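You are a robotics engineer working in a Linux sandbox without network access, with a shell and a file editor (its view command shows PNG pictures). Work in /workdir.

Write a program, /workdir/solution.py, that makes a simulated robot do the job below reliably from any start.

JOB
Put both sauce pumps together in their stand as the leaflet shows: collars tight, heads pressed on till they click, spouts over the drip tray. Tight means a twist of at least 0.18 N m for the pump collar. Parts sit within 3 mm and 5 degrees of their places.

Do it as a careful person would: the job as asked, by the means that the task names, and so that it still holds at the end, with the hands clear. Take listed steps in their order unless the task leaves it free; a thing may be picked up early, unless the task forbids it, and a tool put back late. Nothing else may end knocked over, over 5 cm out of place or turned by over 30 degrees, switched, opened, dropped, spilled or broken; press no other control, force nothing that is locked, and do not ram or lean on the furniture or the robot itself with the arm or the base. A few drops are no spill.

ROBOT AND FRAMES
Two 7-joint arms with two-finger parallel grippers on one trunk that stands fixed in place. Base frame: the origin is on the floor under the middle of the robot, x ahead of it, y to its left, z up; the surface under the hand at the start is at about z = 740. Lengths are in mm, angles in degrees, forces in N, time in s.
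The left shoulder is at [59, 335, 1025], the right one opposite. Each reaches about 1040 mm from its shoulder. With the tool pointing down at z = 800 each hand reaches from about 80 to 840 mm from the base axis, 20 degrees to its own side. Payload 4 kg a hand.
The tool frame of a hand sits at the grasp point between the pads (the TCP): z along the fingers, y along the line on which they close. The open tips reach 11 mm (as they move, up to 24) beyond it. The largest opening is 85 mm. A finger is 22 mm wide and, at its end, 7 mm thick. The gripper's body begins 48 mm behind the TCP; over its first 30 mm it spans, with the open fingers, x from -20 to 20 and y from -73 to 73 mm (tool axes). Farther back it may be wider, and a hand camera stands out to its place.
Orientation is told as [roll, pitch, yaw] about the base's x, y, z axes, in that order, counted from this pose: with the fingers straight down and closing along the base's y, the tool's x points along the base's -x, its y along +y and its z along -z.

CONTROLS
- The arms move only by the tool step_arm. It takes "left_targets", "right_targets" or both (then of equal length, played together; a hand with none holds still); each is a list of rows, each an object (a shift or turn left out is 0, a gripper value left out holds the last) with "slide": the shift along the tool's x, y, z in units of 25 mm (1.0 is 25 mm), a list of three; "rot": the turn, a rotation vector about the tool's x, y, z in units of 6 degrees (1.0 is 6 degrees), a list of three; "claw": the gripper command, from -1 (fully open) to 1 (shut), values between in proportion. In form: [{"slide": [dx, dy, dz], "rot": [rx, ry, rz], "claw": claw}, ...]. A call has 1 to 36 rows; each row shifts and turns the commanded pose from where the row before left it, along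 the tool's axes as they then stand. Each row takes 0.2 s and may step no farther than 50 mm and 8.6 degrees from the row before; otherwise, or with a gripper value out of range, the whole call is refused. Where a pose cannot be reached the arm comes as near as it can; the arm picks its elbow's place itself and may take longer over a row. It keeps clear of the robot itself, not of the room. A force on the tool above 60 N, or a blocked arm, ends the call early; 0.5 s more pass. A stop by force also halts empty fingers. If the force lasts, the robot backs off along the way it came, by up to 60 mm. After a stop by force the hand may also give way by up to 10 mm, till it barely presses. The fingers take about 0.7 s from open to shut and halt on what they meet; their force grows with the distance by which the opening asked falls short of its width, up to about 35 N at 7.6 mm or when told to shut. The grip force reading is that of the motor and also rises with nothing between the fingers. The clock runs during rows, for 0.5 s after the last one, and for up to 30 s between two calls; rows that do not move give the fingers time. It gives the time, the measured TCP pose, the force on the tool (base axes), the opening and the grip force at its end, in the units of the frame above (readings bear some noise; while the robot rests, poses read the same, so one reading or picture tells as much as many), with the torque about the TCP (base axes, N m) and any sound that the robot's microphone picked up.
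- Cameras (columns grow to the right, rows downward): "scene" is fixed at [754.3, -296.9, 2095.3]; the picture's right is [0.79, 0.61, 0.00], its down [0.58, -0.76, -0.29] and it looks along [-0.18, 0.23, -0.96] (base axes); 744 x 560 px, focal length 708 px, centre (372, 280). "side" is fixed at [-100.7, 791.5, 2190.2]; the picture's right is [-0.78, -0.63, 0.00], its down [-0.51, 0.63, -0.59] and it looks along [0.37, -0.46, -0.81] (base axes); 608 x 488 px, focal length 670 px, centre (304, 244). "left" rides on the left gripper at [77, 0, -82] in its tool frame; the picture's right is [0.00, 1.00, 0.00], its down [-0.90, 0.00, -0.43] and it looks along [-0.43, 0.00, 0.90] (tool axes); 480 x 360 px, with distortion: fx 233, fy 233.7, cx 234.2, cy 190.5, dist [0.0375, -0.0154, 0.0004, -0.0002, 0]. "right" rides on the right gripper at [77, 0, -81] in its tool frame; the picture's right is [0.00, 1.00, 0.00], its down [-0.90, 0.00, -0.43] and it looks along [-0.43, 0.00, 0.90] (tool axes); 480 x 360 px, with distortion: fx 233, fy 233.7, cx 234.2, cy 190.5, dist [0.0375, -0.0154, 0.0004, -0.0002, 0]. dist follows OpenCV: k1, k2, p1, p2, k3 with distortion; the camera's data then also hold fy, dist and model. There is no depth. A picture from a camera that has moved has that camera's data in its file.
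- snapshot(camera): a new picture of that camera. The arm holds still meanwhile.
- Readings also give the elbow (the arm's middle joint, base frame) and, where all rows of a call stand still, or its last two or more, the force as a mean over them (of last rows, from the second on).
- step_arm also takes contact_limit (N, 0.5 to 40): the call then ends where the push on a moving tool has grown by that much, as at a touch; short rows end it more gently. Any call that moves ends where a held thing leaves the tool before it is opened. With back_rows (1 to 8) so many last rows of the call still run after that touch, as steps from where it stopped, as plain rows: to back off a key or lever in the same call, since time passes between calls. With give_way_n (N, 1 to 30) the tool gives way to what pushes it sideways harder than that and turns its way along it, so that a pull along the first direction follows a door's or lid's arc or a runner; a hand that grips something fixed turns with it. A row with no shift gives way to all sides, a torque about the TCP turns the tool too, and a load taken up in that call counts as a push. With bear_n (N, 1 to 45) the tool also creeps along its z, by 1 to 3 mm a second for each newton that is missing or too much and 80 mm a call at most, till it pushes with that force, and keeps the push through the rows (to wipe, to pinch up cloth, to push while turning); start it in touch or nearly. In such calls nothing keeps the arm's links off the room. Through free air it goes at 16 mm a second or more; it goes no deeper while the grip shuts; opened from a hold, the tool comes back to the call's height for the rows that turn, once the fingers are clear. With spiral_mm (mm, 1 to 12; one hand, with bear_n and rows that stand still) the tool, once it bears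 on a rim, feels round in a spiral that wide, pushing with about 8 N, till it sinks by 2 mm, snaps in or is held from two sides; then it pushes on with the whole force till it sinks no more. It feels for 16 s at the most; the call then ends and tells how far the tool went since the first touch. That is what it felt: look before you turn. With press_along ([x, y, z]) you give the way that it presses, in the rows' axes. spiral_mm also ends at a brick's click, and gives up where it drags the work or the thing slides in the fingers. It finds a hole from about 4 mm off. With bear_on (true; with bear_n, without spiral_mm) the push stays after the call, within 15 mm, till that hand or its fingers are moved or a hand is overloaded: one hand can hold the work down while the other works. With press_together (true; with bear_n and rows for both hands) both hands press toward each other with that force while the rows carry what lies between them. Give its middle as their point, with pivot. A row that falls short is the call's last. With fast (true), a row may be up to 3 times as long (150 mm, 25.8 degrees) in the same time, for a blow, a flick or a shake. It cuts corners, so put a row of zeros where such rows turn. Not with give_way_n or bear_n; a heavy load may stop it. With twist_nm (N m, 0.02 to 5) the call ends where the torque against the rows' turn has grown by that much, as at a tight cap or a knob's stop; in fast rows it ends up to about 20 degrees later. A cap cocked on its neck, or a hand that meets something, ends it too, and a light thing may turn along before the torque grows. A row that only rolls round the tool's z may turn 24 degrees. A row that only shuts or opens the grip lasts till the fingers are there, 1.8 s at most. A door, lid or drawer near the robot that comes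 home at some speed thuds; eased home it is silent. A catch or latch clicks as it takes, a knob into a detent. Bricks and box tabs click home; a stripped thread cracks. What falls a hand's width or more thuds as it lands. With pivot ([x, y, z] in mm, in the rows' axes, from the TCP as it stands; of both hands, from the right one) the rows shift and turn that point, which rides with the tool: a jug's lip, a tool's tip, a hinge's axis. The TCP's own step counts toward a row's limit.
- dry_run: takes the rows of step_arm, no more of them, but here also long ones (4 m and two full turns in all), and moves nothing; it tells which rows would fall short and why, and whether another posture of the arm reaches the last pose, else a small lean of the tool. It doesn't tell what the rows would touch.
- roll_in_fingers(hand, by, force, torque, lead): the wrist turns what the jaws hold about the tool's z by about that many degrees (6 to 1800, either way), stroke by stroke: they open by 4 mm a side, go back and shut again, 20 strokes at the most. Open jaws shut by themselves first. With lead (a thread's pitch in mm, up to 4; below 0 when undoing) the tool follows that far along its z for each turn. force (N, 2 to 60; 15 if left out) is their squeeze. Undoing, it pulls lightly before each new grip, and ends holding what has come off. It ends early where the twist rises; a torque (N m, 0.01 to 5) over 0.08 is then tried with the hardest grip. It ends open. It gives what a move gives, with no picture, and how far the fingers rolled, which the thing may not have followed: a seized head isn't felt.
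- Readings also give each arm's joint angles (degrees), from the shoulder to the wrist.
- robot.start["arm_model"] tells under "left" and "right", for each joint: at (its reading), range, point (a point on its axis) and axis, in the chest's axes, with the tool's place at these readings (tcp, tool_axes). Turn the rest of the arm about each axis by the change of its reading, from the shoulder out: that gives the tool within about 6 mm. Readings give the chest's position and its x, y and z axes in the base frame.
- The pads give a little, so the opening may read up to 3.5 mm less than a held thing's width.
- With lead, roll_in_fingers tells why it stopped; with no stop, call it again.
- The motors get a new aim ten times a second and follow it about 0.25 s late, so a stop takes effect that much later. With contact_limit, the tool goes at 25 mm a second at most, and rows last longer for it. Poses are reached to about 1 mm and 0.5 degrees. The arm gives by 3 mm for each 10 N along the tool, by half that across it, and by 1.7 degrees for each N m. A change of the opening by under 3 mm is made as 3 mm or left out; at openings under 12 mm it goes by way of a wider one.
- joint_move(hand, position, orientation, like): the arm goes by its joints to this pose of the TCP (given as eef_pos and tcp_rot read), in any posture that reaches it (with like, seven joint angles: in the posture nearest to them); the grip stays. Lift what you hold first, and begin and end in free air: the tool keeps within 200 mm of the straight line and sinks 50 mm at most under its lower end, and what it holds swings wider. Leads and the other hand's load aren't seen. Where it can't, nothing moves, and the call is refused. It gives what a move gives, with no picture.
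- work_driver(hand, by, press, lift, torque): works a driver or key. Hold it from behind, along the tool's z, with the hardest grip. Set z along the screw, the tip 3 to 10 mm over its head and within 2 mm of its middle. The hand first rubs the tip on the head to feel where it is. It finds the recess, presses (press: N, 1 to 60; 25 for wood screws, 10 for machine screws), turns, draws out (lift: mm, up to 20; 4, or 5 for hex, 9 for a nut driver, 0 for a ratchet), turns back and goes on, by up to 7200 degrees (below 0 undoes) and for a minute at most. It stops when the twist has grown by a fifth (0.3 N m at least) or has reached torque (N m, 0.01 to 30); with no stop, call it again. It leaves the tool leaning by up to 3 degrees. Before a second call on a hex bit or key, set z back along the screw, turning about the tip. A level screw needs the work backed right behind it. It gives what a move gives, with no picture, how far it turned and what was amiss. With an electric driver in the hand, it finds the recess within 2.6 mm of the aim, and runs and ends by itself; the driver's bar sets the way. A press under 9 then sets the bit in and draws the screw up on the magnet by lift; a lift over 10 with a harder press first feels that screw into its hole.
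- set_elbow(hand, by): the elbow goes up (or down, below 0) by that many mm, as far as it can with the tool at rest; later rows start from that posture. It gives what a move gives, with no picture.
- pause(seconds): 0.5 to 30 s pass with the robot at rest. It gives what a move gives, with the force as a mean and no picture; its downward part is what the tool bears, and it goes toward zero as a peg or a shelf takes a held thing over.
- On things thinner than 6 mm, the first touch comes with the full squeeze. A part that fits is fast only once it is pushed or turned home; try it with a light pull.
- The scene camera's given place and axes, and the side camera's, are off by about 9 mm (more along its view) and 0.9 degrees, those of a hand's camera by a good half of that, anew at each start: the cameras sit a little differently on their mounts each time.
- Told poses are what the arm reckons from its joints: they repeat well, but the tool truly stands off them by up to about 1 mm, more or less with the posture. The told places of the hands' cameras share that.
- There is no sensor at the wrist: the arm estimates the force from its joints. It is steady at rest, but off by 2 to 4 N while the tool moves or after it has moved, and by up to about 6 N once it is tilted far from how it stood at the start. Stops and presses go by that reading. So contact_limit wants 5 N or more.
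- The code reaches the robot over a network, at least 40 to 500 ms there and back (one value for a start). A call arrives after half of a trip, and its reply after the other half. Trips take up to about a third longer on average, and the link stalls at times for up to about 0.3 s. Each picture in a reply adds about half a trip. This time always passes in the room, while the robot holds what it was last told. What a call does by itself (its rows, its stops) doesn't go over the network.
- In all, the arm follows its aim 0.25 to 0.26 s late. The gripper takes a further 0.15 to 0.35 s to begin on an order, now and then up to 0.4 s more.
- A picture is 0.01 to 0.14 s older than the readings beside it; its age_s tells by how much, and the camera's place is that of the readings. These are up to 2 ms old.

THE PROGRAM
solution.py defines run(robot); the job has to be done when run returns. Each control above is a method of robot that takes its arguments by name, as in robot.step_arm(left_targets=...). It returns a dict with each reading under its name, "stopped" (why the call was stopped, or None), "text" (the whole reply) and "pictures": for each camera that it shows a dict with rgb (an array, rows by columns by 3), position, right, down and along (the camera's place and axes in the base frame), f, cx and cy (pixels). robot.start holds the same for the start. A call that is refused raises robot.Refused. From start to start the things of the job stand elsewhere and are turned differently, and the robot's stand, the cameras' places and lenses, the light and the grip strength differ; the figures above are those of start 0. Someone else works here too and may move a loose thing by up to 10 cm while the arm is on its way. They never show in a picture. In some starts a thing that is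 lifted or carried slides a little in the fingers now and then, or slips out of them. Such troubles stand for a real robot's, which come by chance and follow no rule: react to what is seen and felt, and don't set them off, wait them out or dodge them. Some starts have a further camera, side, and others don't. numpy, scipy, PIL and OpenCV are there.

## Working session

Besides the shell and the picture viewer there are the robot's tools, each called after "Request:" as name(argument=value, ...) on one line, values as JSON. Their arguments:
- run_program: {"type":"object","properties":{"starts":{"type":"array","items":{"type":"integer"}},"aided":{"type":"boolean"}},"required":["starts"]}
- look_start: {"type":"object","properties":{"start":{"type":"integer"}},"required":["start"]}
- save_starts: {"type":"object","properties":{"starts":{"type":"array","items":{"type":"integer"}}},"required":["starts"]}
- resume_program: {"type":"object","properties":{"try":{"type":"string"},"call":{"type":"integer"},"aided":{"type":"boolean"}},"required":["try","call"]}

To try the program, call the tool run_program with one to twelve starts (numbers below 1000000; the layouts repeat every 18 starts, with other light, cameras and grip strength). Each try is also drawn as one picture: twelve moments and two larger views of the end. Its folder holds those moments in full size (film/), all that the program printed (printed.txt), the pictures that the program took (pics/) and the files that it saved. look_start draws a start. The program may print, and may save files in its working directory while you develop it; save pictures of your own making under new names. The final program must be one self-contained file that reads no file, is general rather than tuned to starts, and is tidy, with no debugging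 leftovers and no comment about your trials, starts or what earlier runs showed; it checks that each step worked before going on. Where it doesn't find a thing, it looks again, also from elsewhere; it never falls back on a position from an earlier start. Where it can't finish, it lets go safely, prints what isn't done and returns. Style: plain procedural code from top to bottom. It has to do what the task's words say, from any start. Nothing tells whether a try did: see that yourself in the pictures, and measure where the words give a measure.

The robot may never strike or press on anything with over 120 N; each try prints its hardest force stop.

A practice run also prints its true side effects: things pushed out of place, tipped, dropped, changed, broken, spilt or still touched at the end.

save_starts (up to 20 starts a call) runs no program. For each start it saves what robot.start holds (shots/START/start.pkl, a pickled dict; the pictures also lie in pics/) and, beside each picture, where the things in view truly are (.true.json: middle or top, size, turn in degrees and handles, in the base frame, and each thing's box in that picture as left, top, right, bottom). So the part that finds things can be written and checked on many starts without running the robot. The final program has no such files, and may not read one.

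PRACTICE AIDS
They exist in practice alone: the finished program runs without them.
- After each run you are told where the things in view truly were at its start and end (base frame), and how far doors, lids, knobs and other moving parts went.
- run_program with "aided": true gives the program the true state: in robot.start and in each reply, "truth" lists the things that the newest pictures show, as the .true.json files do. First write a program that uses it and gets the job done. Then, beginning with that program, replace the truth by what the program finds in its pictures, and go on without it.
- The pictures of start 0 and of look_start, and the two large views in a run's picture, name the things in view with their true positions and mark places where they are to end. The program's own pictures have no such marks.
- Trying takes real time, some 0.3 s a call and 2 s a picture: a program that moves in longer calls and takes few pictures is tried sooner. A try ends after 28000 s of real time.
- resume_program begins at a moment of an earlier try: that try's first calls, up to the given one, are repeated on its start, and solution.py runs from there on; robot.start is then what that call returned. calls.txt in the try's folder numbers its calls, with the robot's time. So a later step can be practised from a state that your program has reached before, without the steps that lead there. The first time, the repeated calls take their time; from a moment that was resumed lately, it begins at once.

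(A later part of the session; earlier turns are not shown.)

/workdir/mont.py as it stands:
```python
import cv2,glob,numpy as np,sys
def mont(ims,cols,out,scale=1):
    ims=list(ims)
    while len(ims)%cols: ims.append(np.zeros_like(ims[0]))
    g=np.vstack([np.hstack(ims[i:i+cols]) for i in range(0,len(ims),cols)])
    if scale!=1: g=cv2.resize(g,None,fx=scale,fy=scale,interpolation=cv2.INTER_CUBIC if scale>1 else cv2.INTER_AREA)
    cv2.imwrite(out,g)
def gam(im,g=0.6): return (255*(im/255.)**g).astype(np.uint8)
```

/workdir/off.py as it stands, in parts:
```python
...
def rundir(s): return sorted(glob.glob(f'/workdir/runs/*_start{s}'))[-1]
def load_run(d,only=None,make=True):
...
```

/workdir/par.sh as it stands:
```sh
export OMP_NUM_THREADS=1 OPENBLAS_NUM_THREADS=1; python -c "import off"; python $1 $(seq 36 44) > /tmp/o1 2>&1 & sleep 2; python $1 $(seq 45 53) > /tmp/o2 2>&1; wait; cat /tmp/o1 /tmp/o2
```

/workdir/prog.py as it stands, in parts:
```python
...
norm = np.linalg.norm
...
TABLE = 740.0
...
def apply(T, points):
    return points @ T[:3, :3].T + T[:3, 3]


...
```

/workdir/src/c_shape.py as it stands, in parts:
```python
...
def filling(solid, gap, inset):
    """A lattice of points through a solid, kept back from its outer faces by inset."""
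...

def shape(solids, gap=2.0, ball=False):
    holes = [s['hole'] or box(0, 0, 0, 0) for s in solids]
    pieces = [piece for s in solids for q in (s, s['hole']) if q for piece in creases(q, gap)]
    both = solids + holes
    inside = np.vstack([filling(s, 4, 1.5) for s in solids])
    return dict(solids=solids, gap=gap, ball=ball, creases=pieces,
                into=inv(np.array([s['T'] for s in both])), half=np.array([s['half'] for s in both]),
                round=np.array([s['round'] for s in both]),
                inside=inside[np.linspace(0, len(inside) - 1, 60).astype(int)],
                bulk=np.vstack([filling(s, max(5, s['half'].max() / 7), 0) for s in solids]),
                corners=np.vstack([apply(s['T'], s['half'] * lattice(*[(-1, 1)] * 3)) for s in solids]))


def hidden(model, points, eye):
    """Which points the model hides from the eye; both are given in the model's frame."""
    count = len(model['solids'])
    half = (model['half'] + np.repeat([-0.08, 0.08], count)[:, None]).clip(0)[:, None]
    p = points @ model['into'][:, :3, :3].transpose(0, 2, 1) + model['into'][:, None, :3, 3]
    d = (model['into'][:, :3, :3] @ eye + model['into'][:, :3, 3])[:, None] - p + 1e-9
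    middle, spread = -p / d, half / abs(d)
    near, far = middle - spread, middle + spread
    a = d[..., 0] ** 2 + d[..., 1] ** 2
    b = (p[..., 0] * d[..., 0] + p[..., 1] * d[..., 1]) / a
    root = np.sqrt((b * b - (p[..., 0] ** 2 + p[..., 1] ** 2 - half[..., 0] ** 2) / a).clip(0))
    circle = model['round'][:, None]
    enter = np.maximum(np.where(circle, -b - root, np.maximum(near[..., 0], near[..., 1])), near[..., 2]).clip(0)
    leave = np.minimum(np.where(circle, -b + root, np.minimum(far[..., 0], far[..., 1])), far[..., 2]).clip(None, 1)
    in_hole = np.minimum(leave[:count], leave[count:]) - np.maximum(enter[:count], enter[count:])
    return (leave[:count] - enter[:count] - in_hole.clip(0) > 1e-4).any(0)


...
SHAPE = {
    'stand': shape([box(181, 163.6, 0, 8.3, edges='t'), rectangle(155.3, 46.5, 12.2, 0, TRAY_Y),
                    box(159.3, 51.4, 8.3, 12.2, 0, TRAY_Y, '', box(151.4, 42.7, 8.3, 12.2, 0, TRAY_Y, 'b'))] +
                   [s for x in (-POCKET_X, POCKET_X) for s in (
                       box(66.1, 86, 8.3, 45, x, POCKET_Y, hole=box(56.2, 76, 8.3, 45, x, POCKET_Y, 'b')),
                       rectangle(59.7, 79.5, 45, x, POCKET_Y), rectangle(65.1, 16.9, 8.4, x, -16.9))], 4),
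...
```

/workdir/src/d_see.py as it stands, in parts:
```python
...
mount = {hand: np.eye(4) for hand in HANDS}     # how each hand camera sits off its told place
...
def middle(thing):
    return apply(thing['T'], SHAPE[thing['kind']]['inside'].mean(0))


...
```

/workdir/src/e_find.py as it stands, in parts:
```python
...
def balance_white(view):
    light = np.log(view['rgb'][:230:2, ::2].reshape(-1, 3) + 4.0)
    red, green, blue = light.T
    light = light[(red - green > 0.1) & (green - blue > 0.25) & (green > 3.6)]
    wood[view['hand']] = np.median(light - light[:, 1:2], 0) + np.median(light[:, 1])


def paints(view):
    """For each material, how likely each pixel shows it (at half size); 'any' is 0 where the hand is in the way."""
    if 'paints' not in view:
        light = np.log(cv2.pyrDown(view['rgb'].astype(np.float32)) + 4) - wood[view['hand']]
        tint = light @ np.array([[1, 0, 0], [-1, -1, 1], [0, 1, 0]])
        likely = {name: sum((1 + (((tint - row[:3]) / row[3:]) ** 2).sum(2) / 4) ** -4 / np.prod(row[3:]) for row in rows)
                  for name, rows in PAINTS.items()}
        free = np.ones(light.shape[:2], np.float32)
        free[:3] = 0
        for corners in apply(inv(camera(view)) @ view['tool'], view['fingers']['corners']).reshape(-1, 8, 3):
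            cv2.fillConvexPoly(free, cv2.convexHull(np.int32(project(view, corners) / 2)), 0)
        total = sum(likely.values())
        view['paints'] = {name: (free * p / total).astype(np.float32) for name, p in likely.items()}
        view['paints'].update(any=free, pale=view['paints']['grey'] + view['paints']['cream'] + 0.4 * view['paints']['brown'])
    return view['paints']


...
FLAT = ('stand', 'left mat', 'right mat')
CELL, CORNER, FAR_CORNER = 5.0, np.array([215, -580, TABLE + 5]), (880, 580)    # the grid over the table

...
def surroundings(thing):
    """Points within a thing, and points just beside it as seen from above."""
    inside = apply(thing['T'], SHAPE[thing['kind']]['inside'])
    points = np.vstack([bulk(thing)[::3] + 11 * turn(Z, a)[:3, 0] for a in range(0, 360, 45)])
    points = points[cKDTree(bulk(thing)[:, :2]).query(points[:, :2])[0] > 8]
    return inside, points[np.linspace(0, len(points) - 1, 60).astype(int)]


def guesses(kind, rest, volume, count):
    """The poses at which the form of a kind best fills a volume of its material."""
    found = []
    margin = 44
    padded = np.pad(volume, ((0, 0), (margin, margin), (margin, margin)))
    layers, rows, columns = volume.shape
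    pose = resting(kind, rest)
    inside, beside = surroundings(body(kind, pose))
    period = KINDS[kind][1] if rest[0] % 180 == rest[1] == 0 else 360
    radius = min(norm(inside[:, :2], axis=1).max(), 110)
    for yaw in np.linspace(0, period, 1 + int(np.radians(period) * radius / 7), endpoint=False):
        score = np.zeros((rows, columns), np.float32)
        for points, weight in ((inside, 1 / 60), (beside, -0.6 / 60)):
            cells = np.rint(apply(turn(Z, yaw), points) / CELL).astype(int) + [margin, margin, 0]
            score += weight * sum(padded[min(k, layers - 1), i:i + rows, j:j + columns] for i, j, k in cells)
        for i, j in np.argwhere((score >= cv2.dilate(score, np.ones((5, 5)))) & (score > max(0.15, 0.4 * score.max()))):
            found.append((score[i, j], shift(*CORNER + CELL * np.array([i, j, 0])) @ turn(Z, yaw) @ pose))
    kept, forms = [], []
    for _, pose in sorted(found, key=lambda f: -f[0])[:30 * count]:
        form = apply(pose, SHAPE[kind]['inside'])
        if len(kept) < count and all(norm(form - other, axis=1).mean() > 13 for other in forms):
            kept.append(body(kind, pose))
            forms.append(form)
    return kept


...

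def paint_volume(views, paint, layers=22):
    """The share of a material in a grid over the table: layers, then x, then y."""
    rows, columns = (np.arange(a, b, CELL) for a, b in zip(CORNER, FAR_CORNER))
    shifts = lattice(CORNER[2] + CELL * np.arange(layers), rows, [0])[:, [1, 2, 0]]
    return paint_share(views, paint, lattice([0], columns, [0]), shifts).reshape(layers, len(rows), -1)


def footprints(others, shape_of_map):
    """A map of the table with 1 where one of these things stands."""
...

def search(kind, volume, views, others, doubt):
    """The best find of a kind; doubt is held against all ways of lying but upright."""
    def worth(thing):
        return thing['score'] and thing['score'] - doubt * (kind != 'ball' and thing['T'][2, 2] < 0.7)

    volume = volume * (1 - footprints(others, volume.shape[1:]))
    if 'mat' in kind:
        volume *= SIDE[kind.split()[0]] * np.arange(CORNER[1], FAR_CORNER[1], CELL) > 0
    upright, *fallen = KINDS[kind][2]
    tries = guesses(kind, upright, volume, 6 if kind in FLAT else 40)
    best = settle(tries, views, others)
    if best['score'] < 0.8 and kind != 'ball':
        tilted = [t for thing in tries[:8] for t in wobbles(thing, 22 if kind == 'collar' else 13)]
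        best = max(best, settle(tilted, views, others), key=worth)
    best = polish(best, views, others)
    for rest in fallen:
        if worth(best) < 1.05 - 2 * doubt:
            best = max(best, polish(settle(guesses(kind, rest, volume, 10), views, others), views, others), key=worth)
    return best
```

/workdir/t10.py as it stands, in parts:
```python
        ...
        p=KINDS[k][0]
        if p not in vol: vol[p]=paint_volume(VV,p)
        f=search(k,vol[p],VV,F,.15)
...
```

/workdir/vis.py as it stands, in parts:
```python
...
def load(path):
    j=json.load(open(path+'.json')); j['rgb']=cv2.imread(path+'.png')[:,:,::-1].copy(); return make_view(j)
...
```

View /workdir/v/a.png

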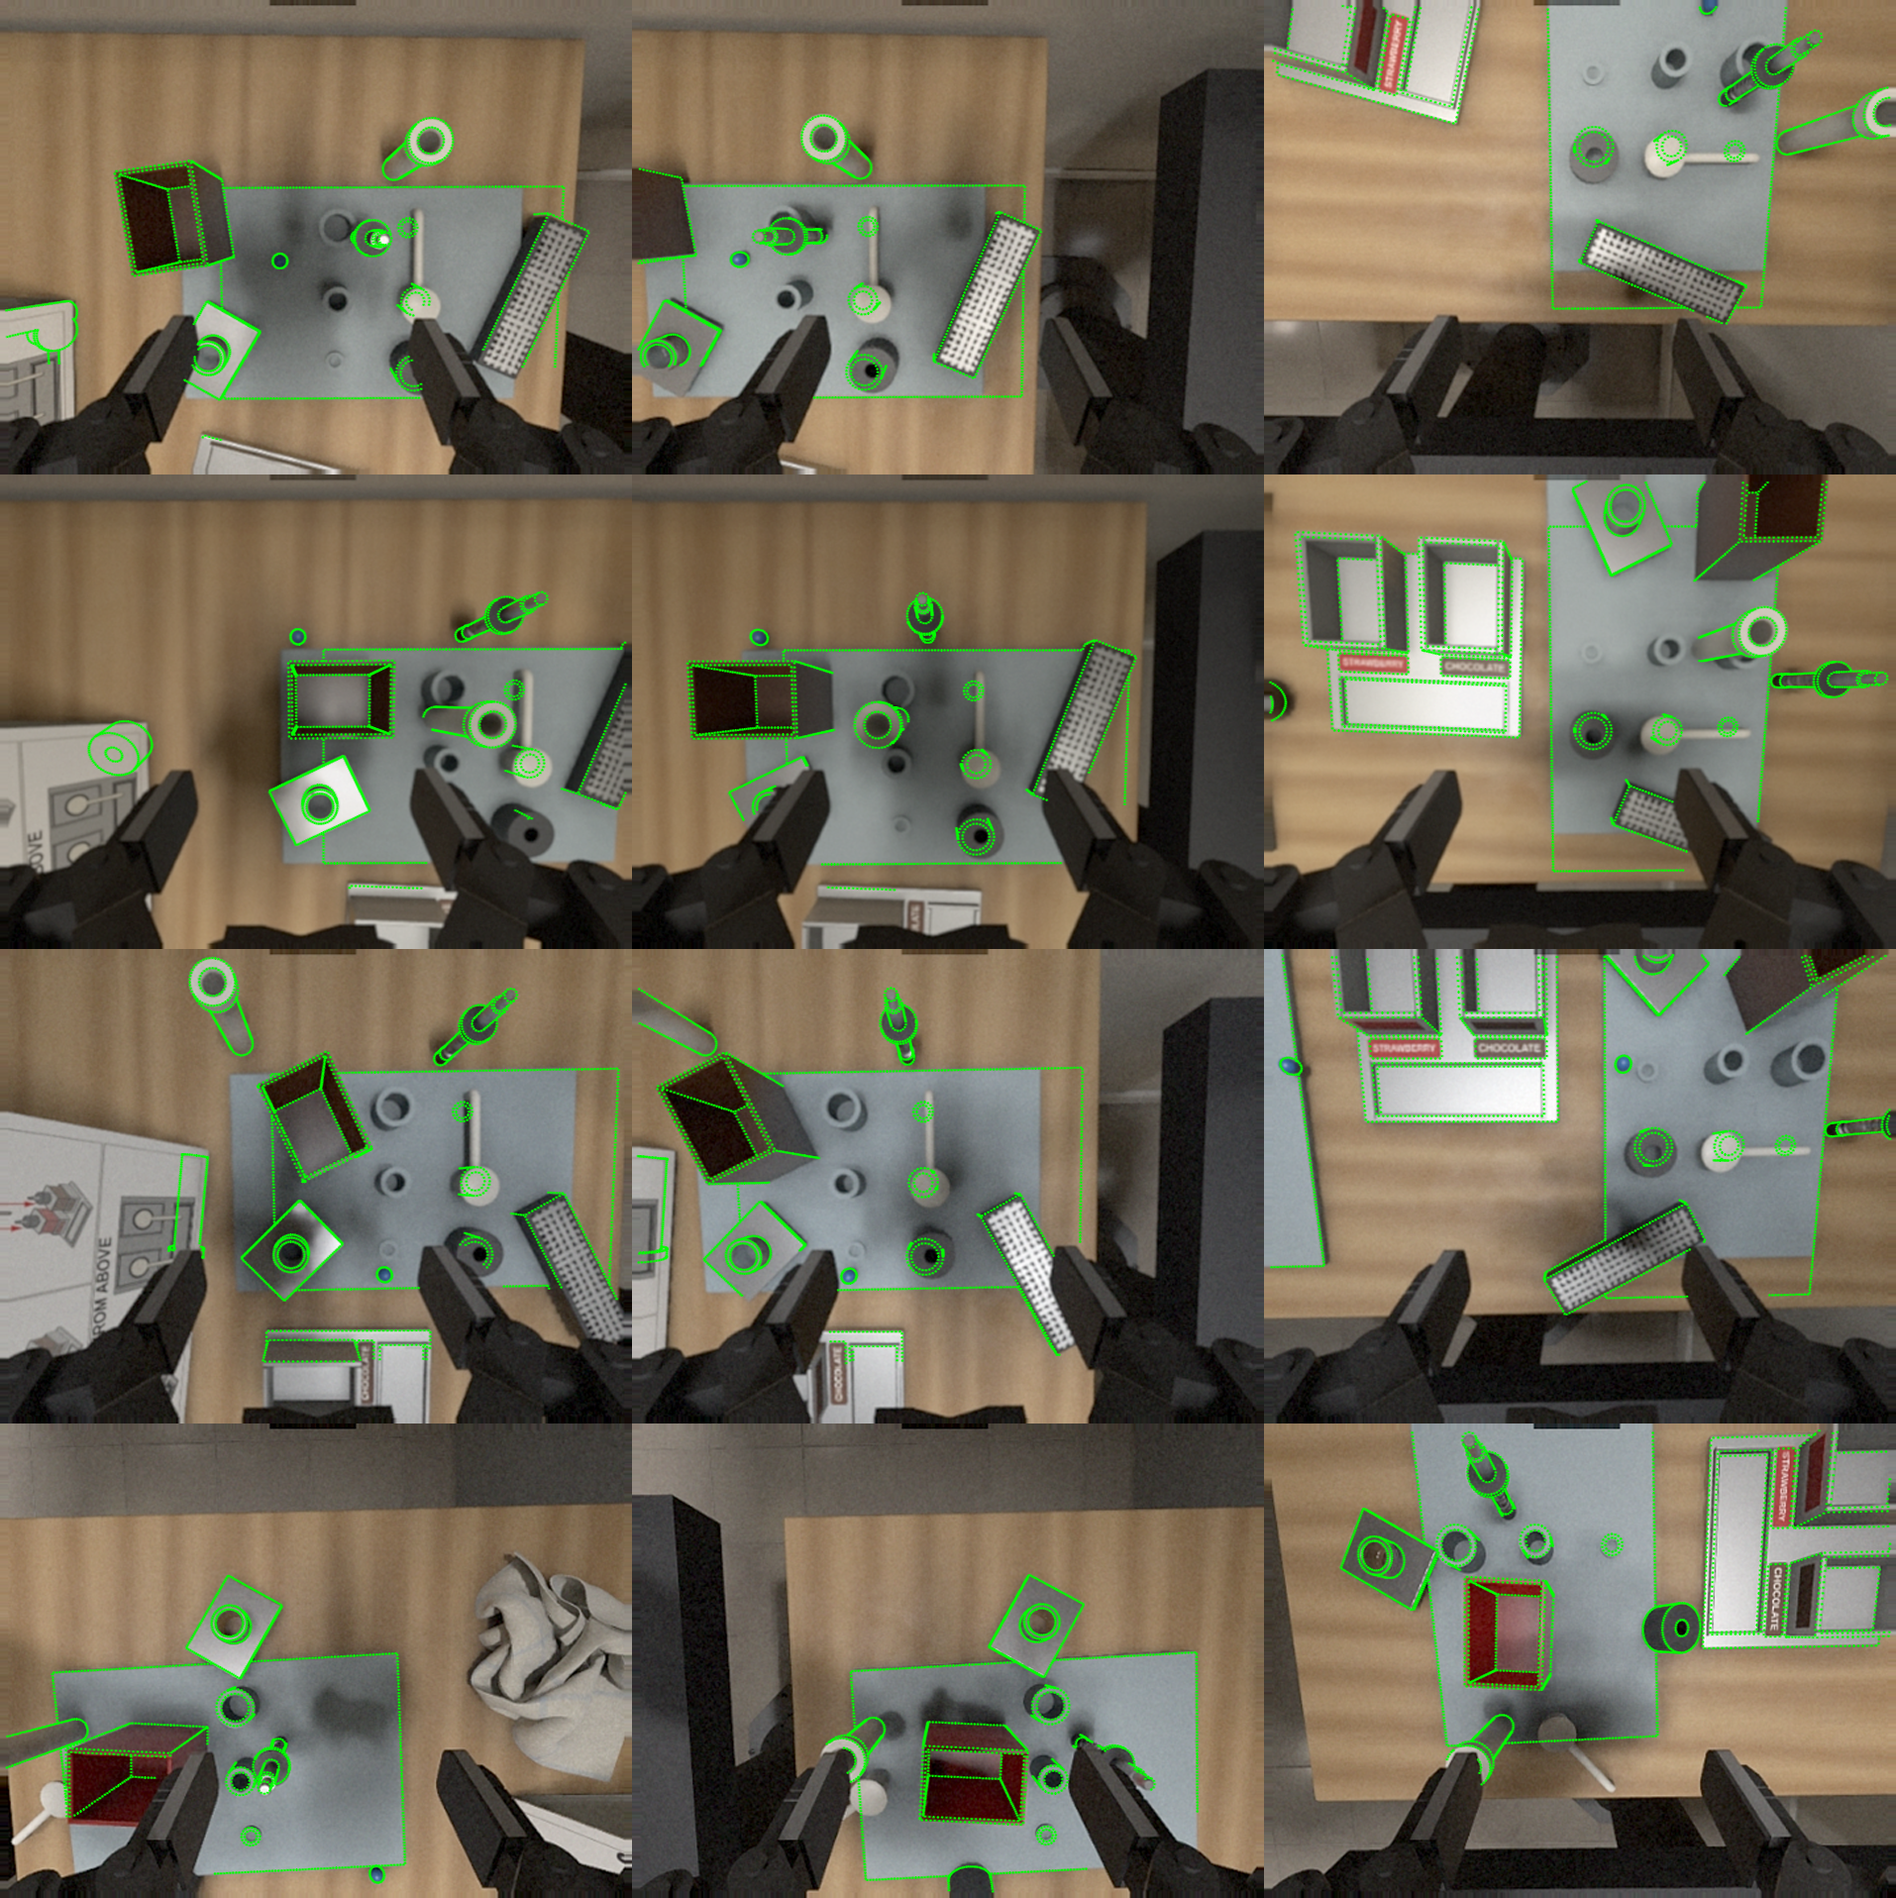

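```bash
cd /workdir && python - <<'E'
s=open('src/c_shape.py').read()
s=s.replace("inside=inside[np.linspace(0, len(inside) - 1, 60).astype(int)],","inside=spread(inside),")
s=s.replace('''def shape(solids''','''def spread(points, count=60):
    """So many of the points, each as far as can be from those before it."""
    chosen, distance = [0], np.inf
    while len(chosen) < count:
        distance = np.minimum(distance, norm(points - points[chosen[-1]], axis=1))
        chosen.append(distance.argmax())
    return points[chosen]


def shape(solids''')
s=s.replace("np.vstack([filling(s, 4, 1.5) for s in solids])","np.vstack([filling(s, max(3, s['half'].max() / 12), 2) for s in solids])")
s=s.replace("middle, spread = -p / d, half / abs(d)\n    near, far = middle - spread, middle + spread","near, far = -p / d - half / abs(d), -p / d + half / abs(d)")
open('src/c_shape.py','w').write(s)
s=open('src/e_find.py').read()
s=s.replace("return inside, points[np.linspace(0, len(points) - 1, 60).astype(int)]","return inside, spread(points)")
s=s.replace('''    for yaw in np.linspace(0, period, 1 + int(np.radians(period) * radius / 7), endpoint=False):
''','''    yaws = np.linspace(0, period, 1 + int(np.radians(period) * radius / 7), endpoint=False)
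    for yaw in range(-10, 11, 2) if 'mat' in kind else yaws:
''')
s=s.replace('''def search(''','''def clutter_map(views, others):
    """Where the table ends, or something big that is no part of the job stands on it."""
    ground = np.max([paint_volume([v], 'ground', 1)[0] for v in views], 0) > 0.5
    covered = np.uint8(~ground & (cv2.dilate(footprints(others, ground.shape), disc(5)) == 0))
    return covered & cv2.dilate(cv2.morphologyEx(covered, cv2.MORPH_OPEN, disc(19)), disc(11))


def search(''')
s=s.replace('''def paint_volume(''','''def disc(size):
    return cv2.getStructuringElement(cv2.MORPH_ELLIPSE, (size, size))


def paint_volume(''')
a=s.index("        view['paints'] = {name"); b=s.index("    return view['paints']")
s=s[:a]+'''        share = {name: (free * p / total).astype(np.float32) for name, p in likely.items()}
        view['paints'] = dict(any=free, ground=share['wood'] + share['mat'], mat=share['mat'], red=share['red'], brown=share['brown'],
                              blue=share['blue'], pale=share['grey'] + share['cream'] + 0.4 * share['brown'])
'''+s[b:]
open('src/e_find.py','w').write(s)
s=open('t10.py').read()
s=s.replace("vol={}","vol={}; cl=clutter_map(VV,F)").replace("paint_volume(VV,p)","paint_volume(VV,p)*(1-cl)")
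s+="    cv2.imwrite(f'v/cl{s}.png',(clutter_map(VV,F)*150+footprints(F,cl.shape)*100)[::-1,::-1])\n"
open('t10.py','w').write(s)
E
sh par.sh t10.py | cut -c1-250; rm -f v/a.png; python -c "
from mont import *
mont([cv2.copyMakeBorder(cv2.imread(f'v/cl{s}.png'),2,2,2,2,0,value=(0,0,255)) for s in range(36,54)],6,'v/a.png',1.3)"
```

```text
36 st 0.79 [9. 1. 0.] 0.79 0.0 t3| lef68@246 rig64@-240 str81 cho78!!(3,0) tra89!!(7,0) lid90!!(3,1) lid89!!(3,1) hea93 hea85 col92 col81!!(3,1) bar83 bar80 plu69 plu64 bal102 bal87 18.1
37 st 0.82 [ 7.  4. -0.] 0.78 0.0 t3| lef74@245 rig67@-247 str90 cho77 tra91!!(7,2) lid95 lid93!!(3,0) hea100 hea95 col101 col100 bar83 bar84!!(2,8) plu76 plu70 bal109 bal101 18.7
38 st 0.71 [ 4. -5.  0.] 0.72 0.0 t2| lef76@246 rig71@-244 str95 cho81!!(3,0) tra91!!(7,1) lid101 lid97 hea100 hea99 col102 col99 bar93 bar91 plu78 plu76 bal114 bal113 16.9
39 st 0.80 [-10.   1.   0.] 0.78 0.0 t3| lef77@250 rig79@-241 str89!!(3,0) cho84 tra84 lid100!!(3,0) lid96!!(3,0) hea103 hea100 col108 col101 bar93 bar87 plu80 plu77 bal115 bal106 16.0
40 st 0.82 [-3. -2. -0.] 0.81 0.0 t2| lef79@245 rig81@-244 str94!!(3,0) cho83!!(3,0) tra87 lid98!!(3,0) lid93!!(3,1) hea106 hea102 col108 col103 bar97 bar86 plu76 plu75 bal118 bal112 15.8
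41 st 0.80 [ 7.  5. -0.] 0.80 0.0 t3| lef83@252 rig73@-246 str91 cho78!!(3,0) tra90 lid96!!(3,0) lid90 hea97 hea96 col106 col103 bar86 bar81 plu82 plu75 bal111 bal108 13.4
42 st 0.80 [ 1.  4. -0.] 0.80 0.0 t3| lef81@239 rig80@-243 str84 cho78!!(3,0) tra82 lid99!!(3,0) lid89!!(3,0) hea107 hea97 col106 col93 bar91 bar89 plu80 plu77 bal119 bal100 15.4
43 st 0.79 [1. 5. 0.] 0.70 0.0 t3| lef76@249 rig68@-246 str81!!(3,0) cho71!!(3,0) tra80!!(7,2) lid99 lid94 hea101 hea94 col96 col100 bar90 bar87 plu78 plu75 bal101 bal90 18.0
44 st 0.76 [-1. -0.  0.] 0.67 0.0 t3| lef75@196 rig74@-294 str82!!(3,0) cho67 tra76!!(2,6) lid93!!(3,0) lid92!!(3,0) hea94 hea91 col100 col93 bar92 bar79 plu68 plu67 bal108 bal98 19.5
45 st 0.65 [ 1. -1. -0.] 0.65 0.0 t3| lef70@195 rig75@-293 str79!!(3,0) cho72 tra87!!(7,0) lid98!!(3,1) lid87!!(3,0) hea101 hea95 col100 col87 bar86 bar85 plu73 plu67 bal113 bal97 20.1
46 st 0.76 [-0. -2.  0.] 0.76 0.0 t2| lef74@236 rig78@-229 str89!!(3,0) cho84!!(3,0) tra84!!(7,31) lid99 lid97!!(3,0) hea102 hea98 col107 col100 bar90 bar82 plu76 plu76 bal119 bal112 14.1
47 st 0.79 [ 5.  6. -0.] 0.79 0.0 t2| lef84@245 rig77@-243 str92 cho75!!(3,1) tra85!!(7,1) lid96 lid93!!(3,4) hea106 hea95 col109 col99 bar94 bar92 plu85 plu76 bal116 bal105 14.3
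48 st 0.78 [-1. -3.  0.] 0.69 0.0 t3| lef82@246 rig77@-243 str88 cho76 tra91!!(7,4) lid97 lid71 hea99 hea90 col106 col103 bar92 bar90 plu78 plu77 bal111 bal105 18.1
49 st 0.82 [4. 9. 1.] 0.81 0.0 t3| lef78@196 rig71@-283 str89 cho80!!(3,1) tra89 lid89!!(3,1) lid91 hea87 hea85 col89 col89 bar83 bar80 plu73 plu67 bal95 bal87 18.4
50 st 0.82 [-2. -2.  0.] 0.74 0.0 t3| lef69@245 rig80@-244 str92!!(3,0) cho83!!(3,0) tra88!!(7,0) lid98 lid93!!(3,0) hea103 hea100 col107 col97 bar100 bar86 plu80 plu67 bal111 bal106 15.7
51 st 0.83 [0. 2. 0.] 0.66 0.0 t3| lef76@245 rig75@-244 str84 cho77 tra79!!(7,2) lid96!!(3,1) lid84 hea96 hea91 col101 col94 bar91 bar83 plu78 plu75 bal109 bal90 17.0
52 st 0.75 [-3.  2.  0.] 0.75 0.0 t3| lef71@182 rig77@-296 str90!!(3,0) cho84!!(3,0) tra84!!(7,5) lid97!!(3,2) lid95 hea85 hea84 col98 col92 bar85 bar77 plu74 plu73 bal108 bal84 19.2
53 st 0.72 [-2. -0.  0.] 0.72 0.0 t3| lef69@245 rig73@-237 str83 cho87!!(3,0) tra90!!(7,0) lid94!!(3,0) lid94!!(3,1) hea99 hea97 col104 col91 bar91 bar86 plu71 plu74 bal107 bal103 17.8
```

View /workdir/v/a.png

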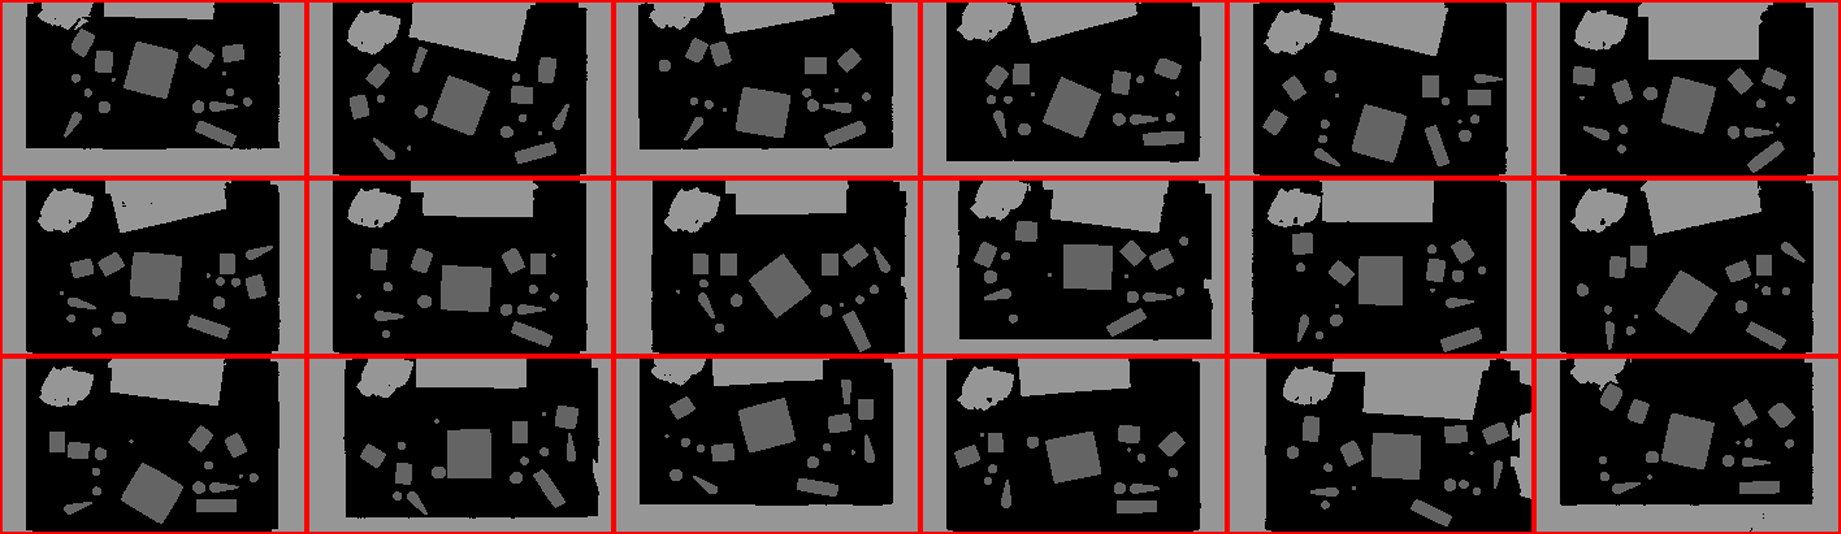

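```bash
cd /workdir && python - <<'E'
s=open('src/d_see.py').read()
s=s.replace("return apply(thing['T'], SHAPE[thing['kind']]['inside'].mean(0))","return apply(thing['T'], SHAPE[thing['kind']]['middle'])")
open('src/d_see.py','w').write(s)
s=open('src/c_shape.py').read()
s=s.replace('''    return dict(solids=solids, gap=gap''','''    whole = np.vstack([filling(s, max(5, s['half'].max() / 7), 0) for s in solids])
    return dict(solids=solids, gap=gap''')
s=s.replace('''                inside=spread(inside),
                bulk=np.vstack([filling(s, max(5, s['half'].max() / 7), 0) for s in solids]),
''','''                inside=spread(inside), bulk=whole, middle=whole.mean(0),
''')
open('src/c_shape.py','w').write(s)
s=open('src/e_find.py').read()
s=s.replace("np.array([215, -580, TABLE + 5]), (880, 580)","np.array([180, -570, TABLE + 5]), (870, 540)")
a=s.index('def clutter_map('); b=s.index('def search(')
s=s[:a]+'''def table_edges(views):
    """The grid cells of the table's near, right and left edges."""
    bare = paint_volume(views, 'ground', 1)[0] > 0.6
    near = np.argmax(bare.mean(1) > 0.4)
    across = np.flatnonzero(np.convolve(bare[near:near + 80].mean(0) > 0.4, np.ones(7), 'same') > 3.5)
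    return near, across[0], across[-1]


def clutter_map(views, others):
    """Where something big that is no part of the job stands on the table."""
    ground = np.max([paint_volume([v], 'ground', 1)[0] for v in views], 0) > 0.5
    covered = np.uint8(~ground & (cv2.dilate(footprints(others, ground.shape), disc(5)) == 0))
    return covered & cv2.dilate(cv2.morphologyEx(covered, cv2.MORPH_OPEN, disc(19)), disc(11))


'''+s[b:]
open('src/e_find.py','w').write(s)
E
cat > t12.py <<'E'
from off import *
C=pickle.load(open('cal.pkl','rb'))
for s in map(int,sys.argv[1:]):
    V,tr=load_run(rundir(s)); mount.update(C[s][0]); balance_white(V[0]); balance_white(V[10]); F=pickle.load(open(f'v/found{s}.pkl','rb'))
    VV=V[0:1]+V[4:11]+V[14:20]; n,r,l=table_edges(VV)
    print(s,CORNER[0]+5*n,CORNER[1]+5*r,CORNER[1]+5*l,'mat',F[2]['T'][:2,3].round(),'edge-mat',round(CORNER[1]+5*r-F[2]['T'][1,3]))
E
sh par.sh t12.py
```

```text
36 320.0 -480.0 485.0 mat [ 538. -240.] edge-mat -240
37 220.0 -485.0 485.0 mat [ 439. -247.] edge-mat -238
38 320.0 -480.0 485.0 mat [ 542. -244.] edge-mat -236
39 270.0 -480.0 485.0 mat [ 488. -241.] edge-mat -239
40 220.0 -485.0 485.0 mat [ 438. -244.] edge-mat -241
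41 220.0 -485.0 485.0 mat [ 438. -246.] edge-mat -239
42 220.0 -480.0 485.0 mat [ 441. -243.] edge-mat -237
43 220.0 -485.0 485.0 mat [ 441. -246.] edge-mat -239
44 220.0 -530.0 435.0 mat [ 438. -294.] edge-mat -236
45 270.0 -530.0 435.0 mat [ 490. -293.] edge-mat -237
46 220.0 -485.0 485.0 mat [ 454. -229.] edge-mat -256
47 220.0 -480.0 485.0 mat [ 438. -243.] edge-mat -237
48 220.0 -480.0 485.0 mat [ 443. -243.] edge-mat -237
49 270.0 -530.0 435.0 mat [ 479. -283.] edge-mat -247
50 320.0 -485.0 485.0 mat [ 538. -244.] edge-mat -241
51 220.0 -485.0 485.0 mat [ 439. -244.] edge-mat -241
52 220.0 -535.0 435.0 mat [ 442. -296.] edge-mat -239
53 320.0 -480.0 485.0 mat [ 540. -237.] edge-mat -243
```

```bash
cd /workdir && ls runs | head -20; grep -h -i -B1 -A3 "snap" runs/009*/printed.txt | head -30; grep -i -n "roll" runs/009*/calls.txt | head; grep -h -i "rolled" -A2 -B12 runs/009*/printed.txt | head -50; python - <<'E'
import pickle,glob
L=pickle.load(open(sorted(glob.glob('/workdir/runs/013*'))[0]+'/log.pkl','rb'))
for n,k,r in L:
    if n=='step_arm': print([x for x in r]); break
E
```

```text
002_start7
003_start7
004_start7
005_start8
006_start8
007_start8
008_start8
009_start8
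010_start8
011_start18
011_start19
012_start36
012_start37
012_start38
012_start39
012_start40
012_start41
012_start42
012_start43
012_start44
   truth pump plunger [533.0, -56.0, 842.0] -154.0 0 [791.0, 893.0]
press 259.8 [534.5 -56.3 916.6] 127.0 err [ 0.5 -0.4 -4.9] [-0.2 -0.3  0. ] F [-3.7, 2.8, 16.7] Tz 0.13 w 33.5 ['heard: snap']
   truth pump head [512.0, -27.0, 895.0] -143.0 0 [882.0, 909.0]
   truth pump plunger [534.0, -56.0, 842.0] -154.0 0 [791.0, 893.0]
press 262.2 [534.8 -56.6 916.5] 127.0 err [ 0.3 -0.3 -0.1] [-0.2 -0.2 -0. ] F [-6.0, 5.1, 26.3] Tz 0.15 w 33.5 
101:101 181.4 s roll_in_fingers
104:104 216.6 s roll_in_fingers
107:107 230.1 s roll_in_fingers
pre 134.6 [420.7 172.5 820.5] 69.9 err [-0.3 -0.5 -0.9] [ 0.2 -0.1 -0.1] F [-0.3, -1.3, -0.2] Tz 0.01 w 56.7 
   truth pump collar [421.0, 173.0, 763.0] 129.0 0 [750.0, 777.0]
at 136.3 [420.4 173.1 780.7] 69.9 err [-0.6  0.1 -0.7] [ 0.2 -0.2 -0.1] F [0.8, 0.7, 1.3] Tz 0.03 w 56.7 
grip collar 138.1 [421.2 173.1 781.4] 69.9  F [0.1, -0.2, 0.8] Tz 0.06 w 42.1 
over 144.2 [531.8 -55.5 931.1] 126.7 err [-1.4 -0.9  0.7] [ 0.  -0.4 -0.3] F [0.1, 1.1, 0.0] Tz 0.06 w 42.1 
   truth pump collar [531.0, -55.0, 913.0] -174.0 0 [899.0, 927.0]
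STOP stopped in row 14 (left hand): the force on the tool changed by as muc
in 148.0 [532.5 -55.1 870.5] 126.7 err [-0.7 -0.5 10.1] [ 0.  -0.2 -0.3] F [-0.5, 0.4, 1.6] Tz 0.1 w 42.1 
   foot at 839.1285272003715 want 832
   truth pump collar [532.0, -55.0, 852.0] -174.0 0 [839.0, 866.0]
roll 181.4 [532.3 -55.2 868.7] 126.7  F [-1.0, -0.4, 0.3] Tz 0.04 w 61.9 ['fingers rolled: 360.0', 'strokes: 4']
   truth pump collar [533.0, -55.0, 849.0] -173.0 0 [836.0, 863.0]
   truth pump stand [472.0, -53.0, 762.0] -143.0 0 [740.0, 785.0]
roll 216.6 [532.  -54.6 866.2] 126.7  F [0.1, 0.8, 0.2] Tz 0.0 w 61.9 ['fingers rolled: 360.0', 'strokes: 4']
   truth pump collar [533.0, -55.0, 846.0] -173.0 0 [833.0, 860.0]
   truth pump stand [472.0, -53.0, 762.0] -143.0 0 [740.0, 785.0]
roll 230.1 [532.7 -54.2 866.2] 111.9  F [-1.4, 2.2, -0.3] Tz 0.05 w 62.9 ['fingers rolled: 2.0', 'strokes: 2', 'stopped: the twist at the wrist rose to the torque asked for']
   truth pump collar [533.0, -55.0, 846.0] 177.0 0 [833.0, 860.0]
   truth pump stand [472.0, -53.0, 762.0] -143.0 0 [740.0, 785.0]
['stopped', 'text', 'time', 'left_eef_pos', 'left_tcp_rot', 'left_contact_force', 'left_torque', 'left_width', 'left_grasp_force', 'left_joint angles', 'left_elbow', 'right_eef_pos', 'right_tcp_rot', 'right_contact_force', 'right_torque', 'right_width', 'right_grasp_force', 'right_joint angles', 'right_elbow', "right joints allow a turn about the tool's z of", 'chest position', 'chest axes', 'truth', 'pictures']
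```

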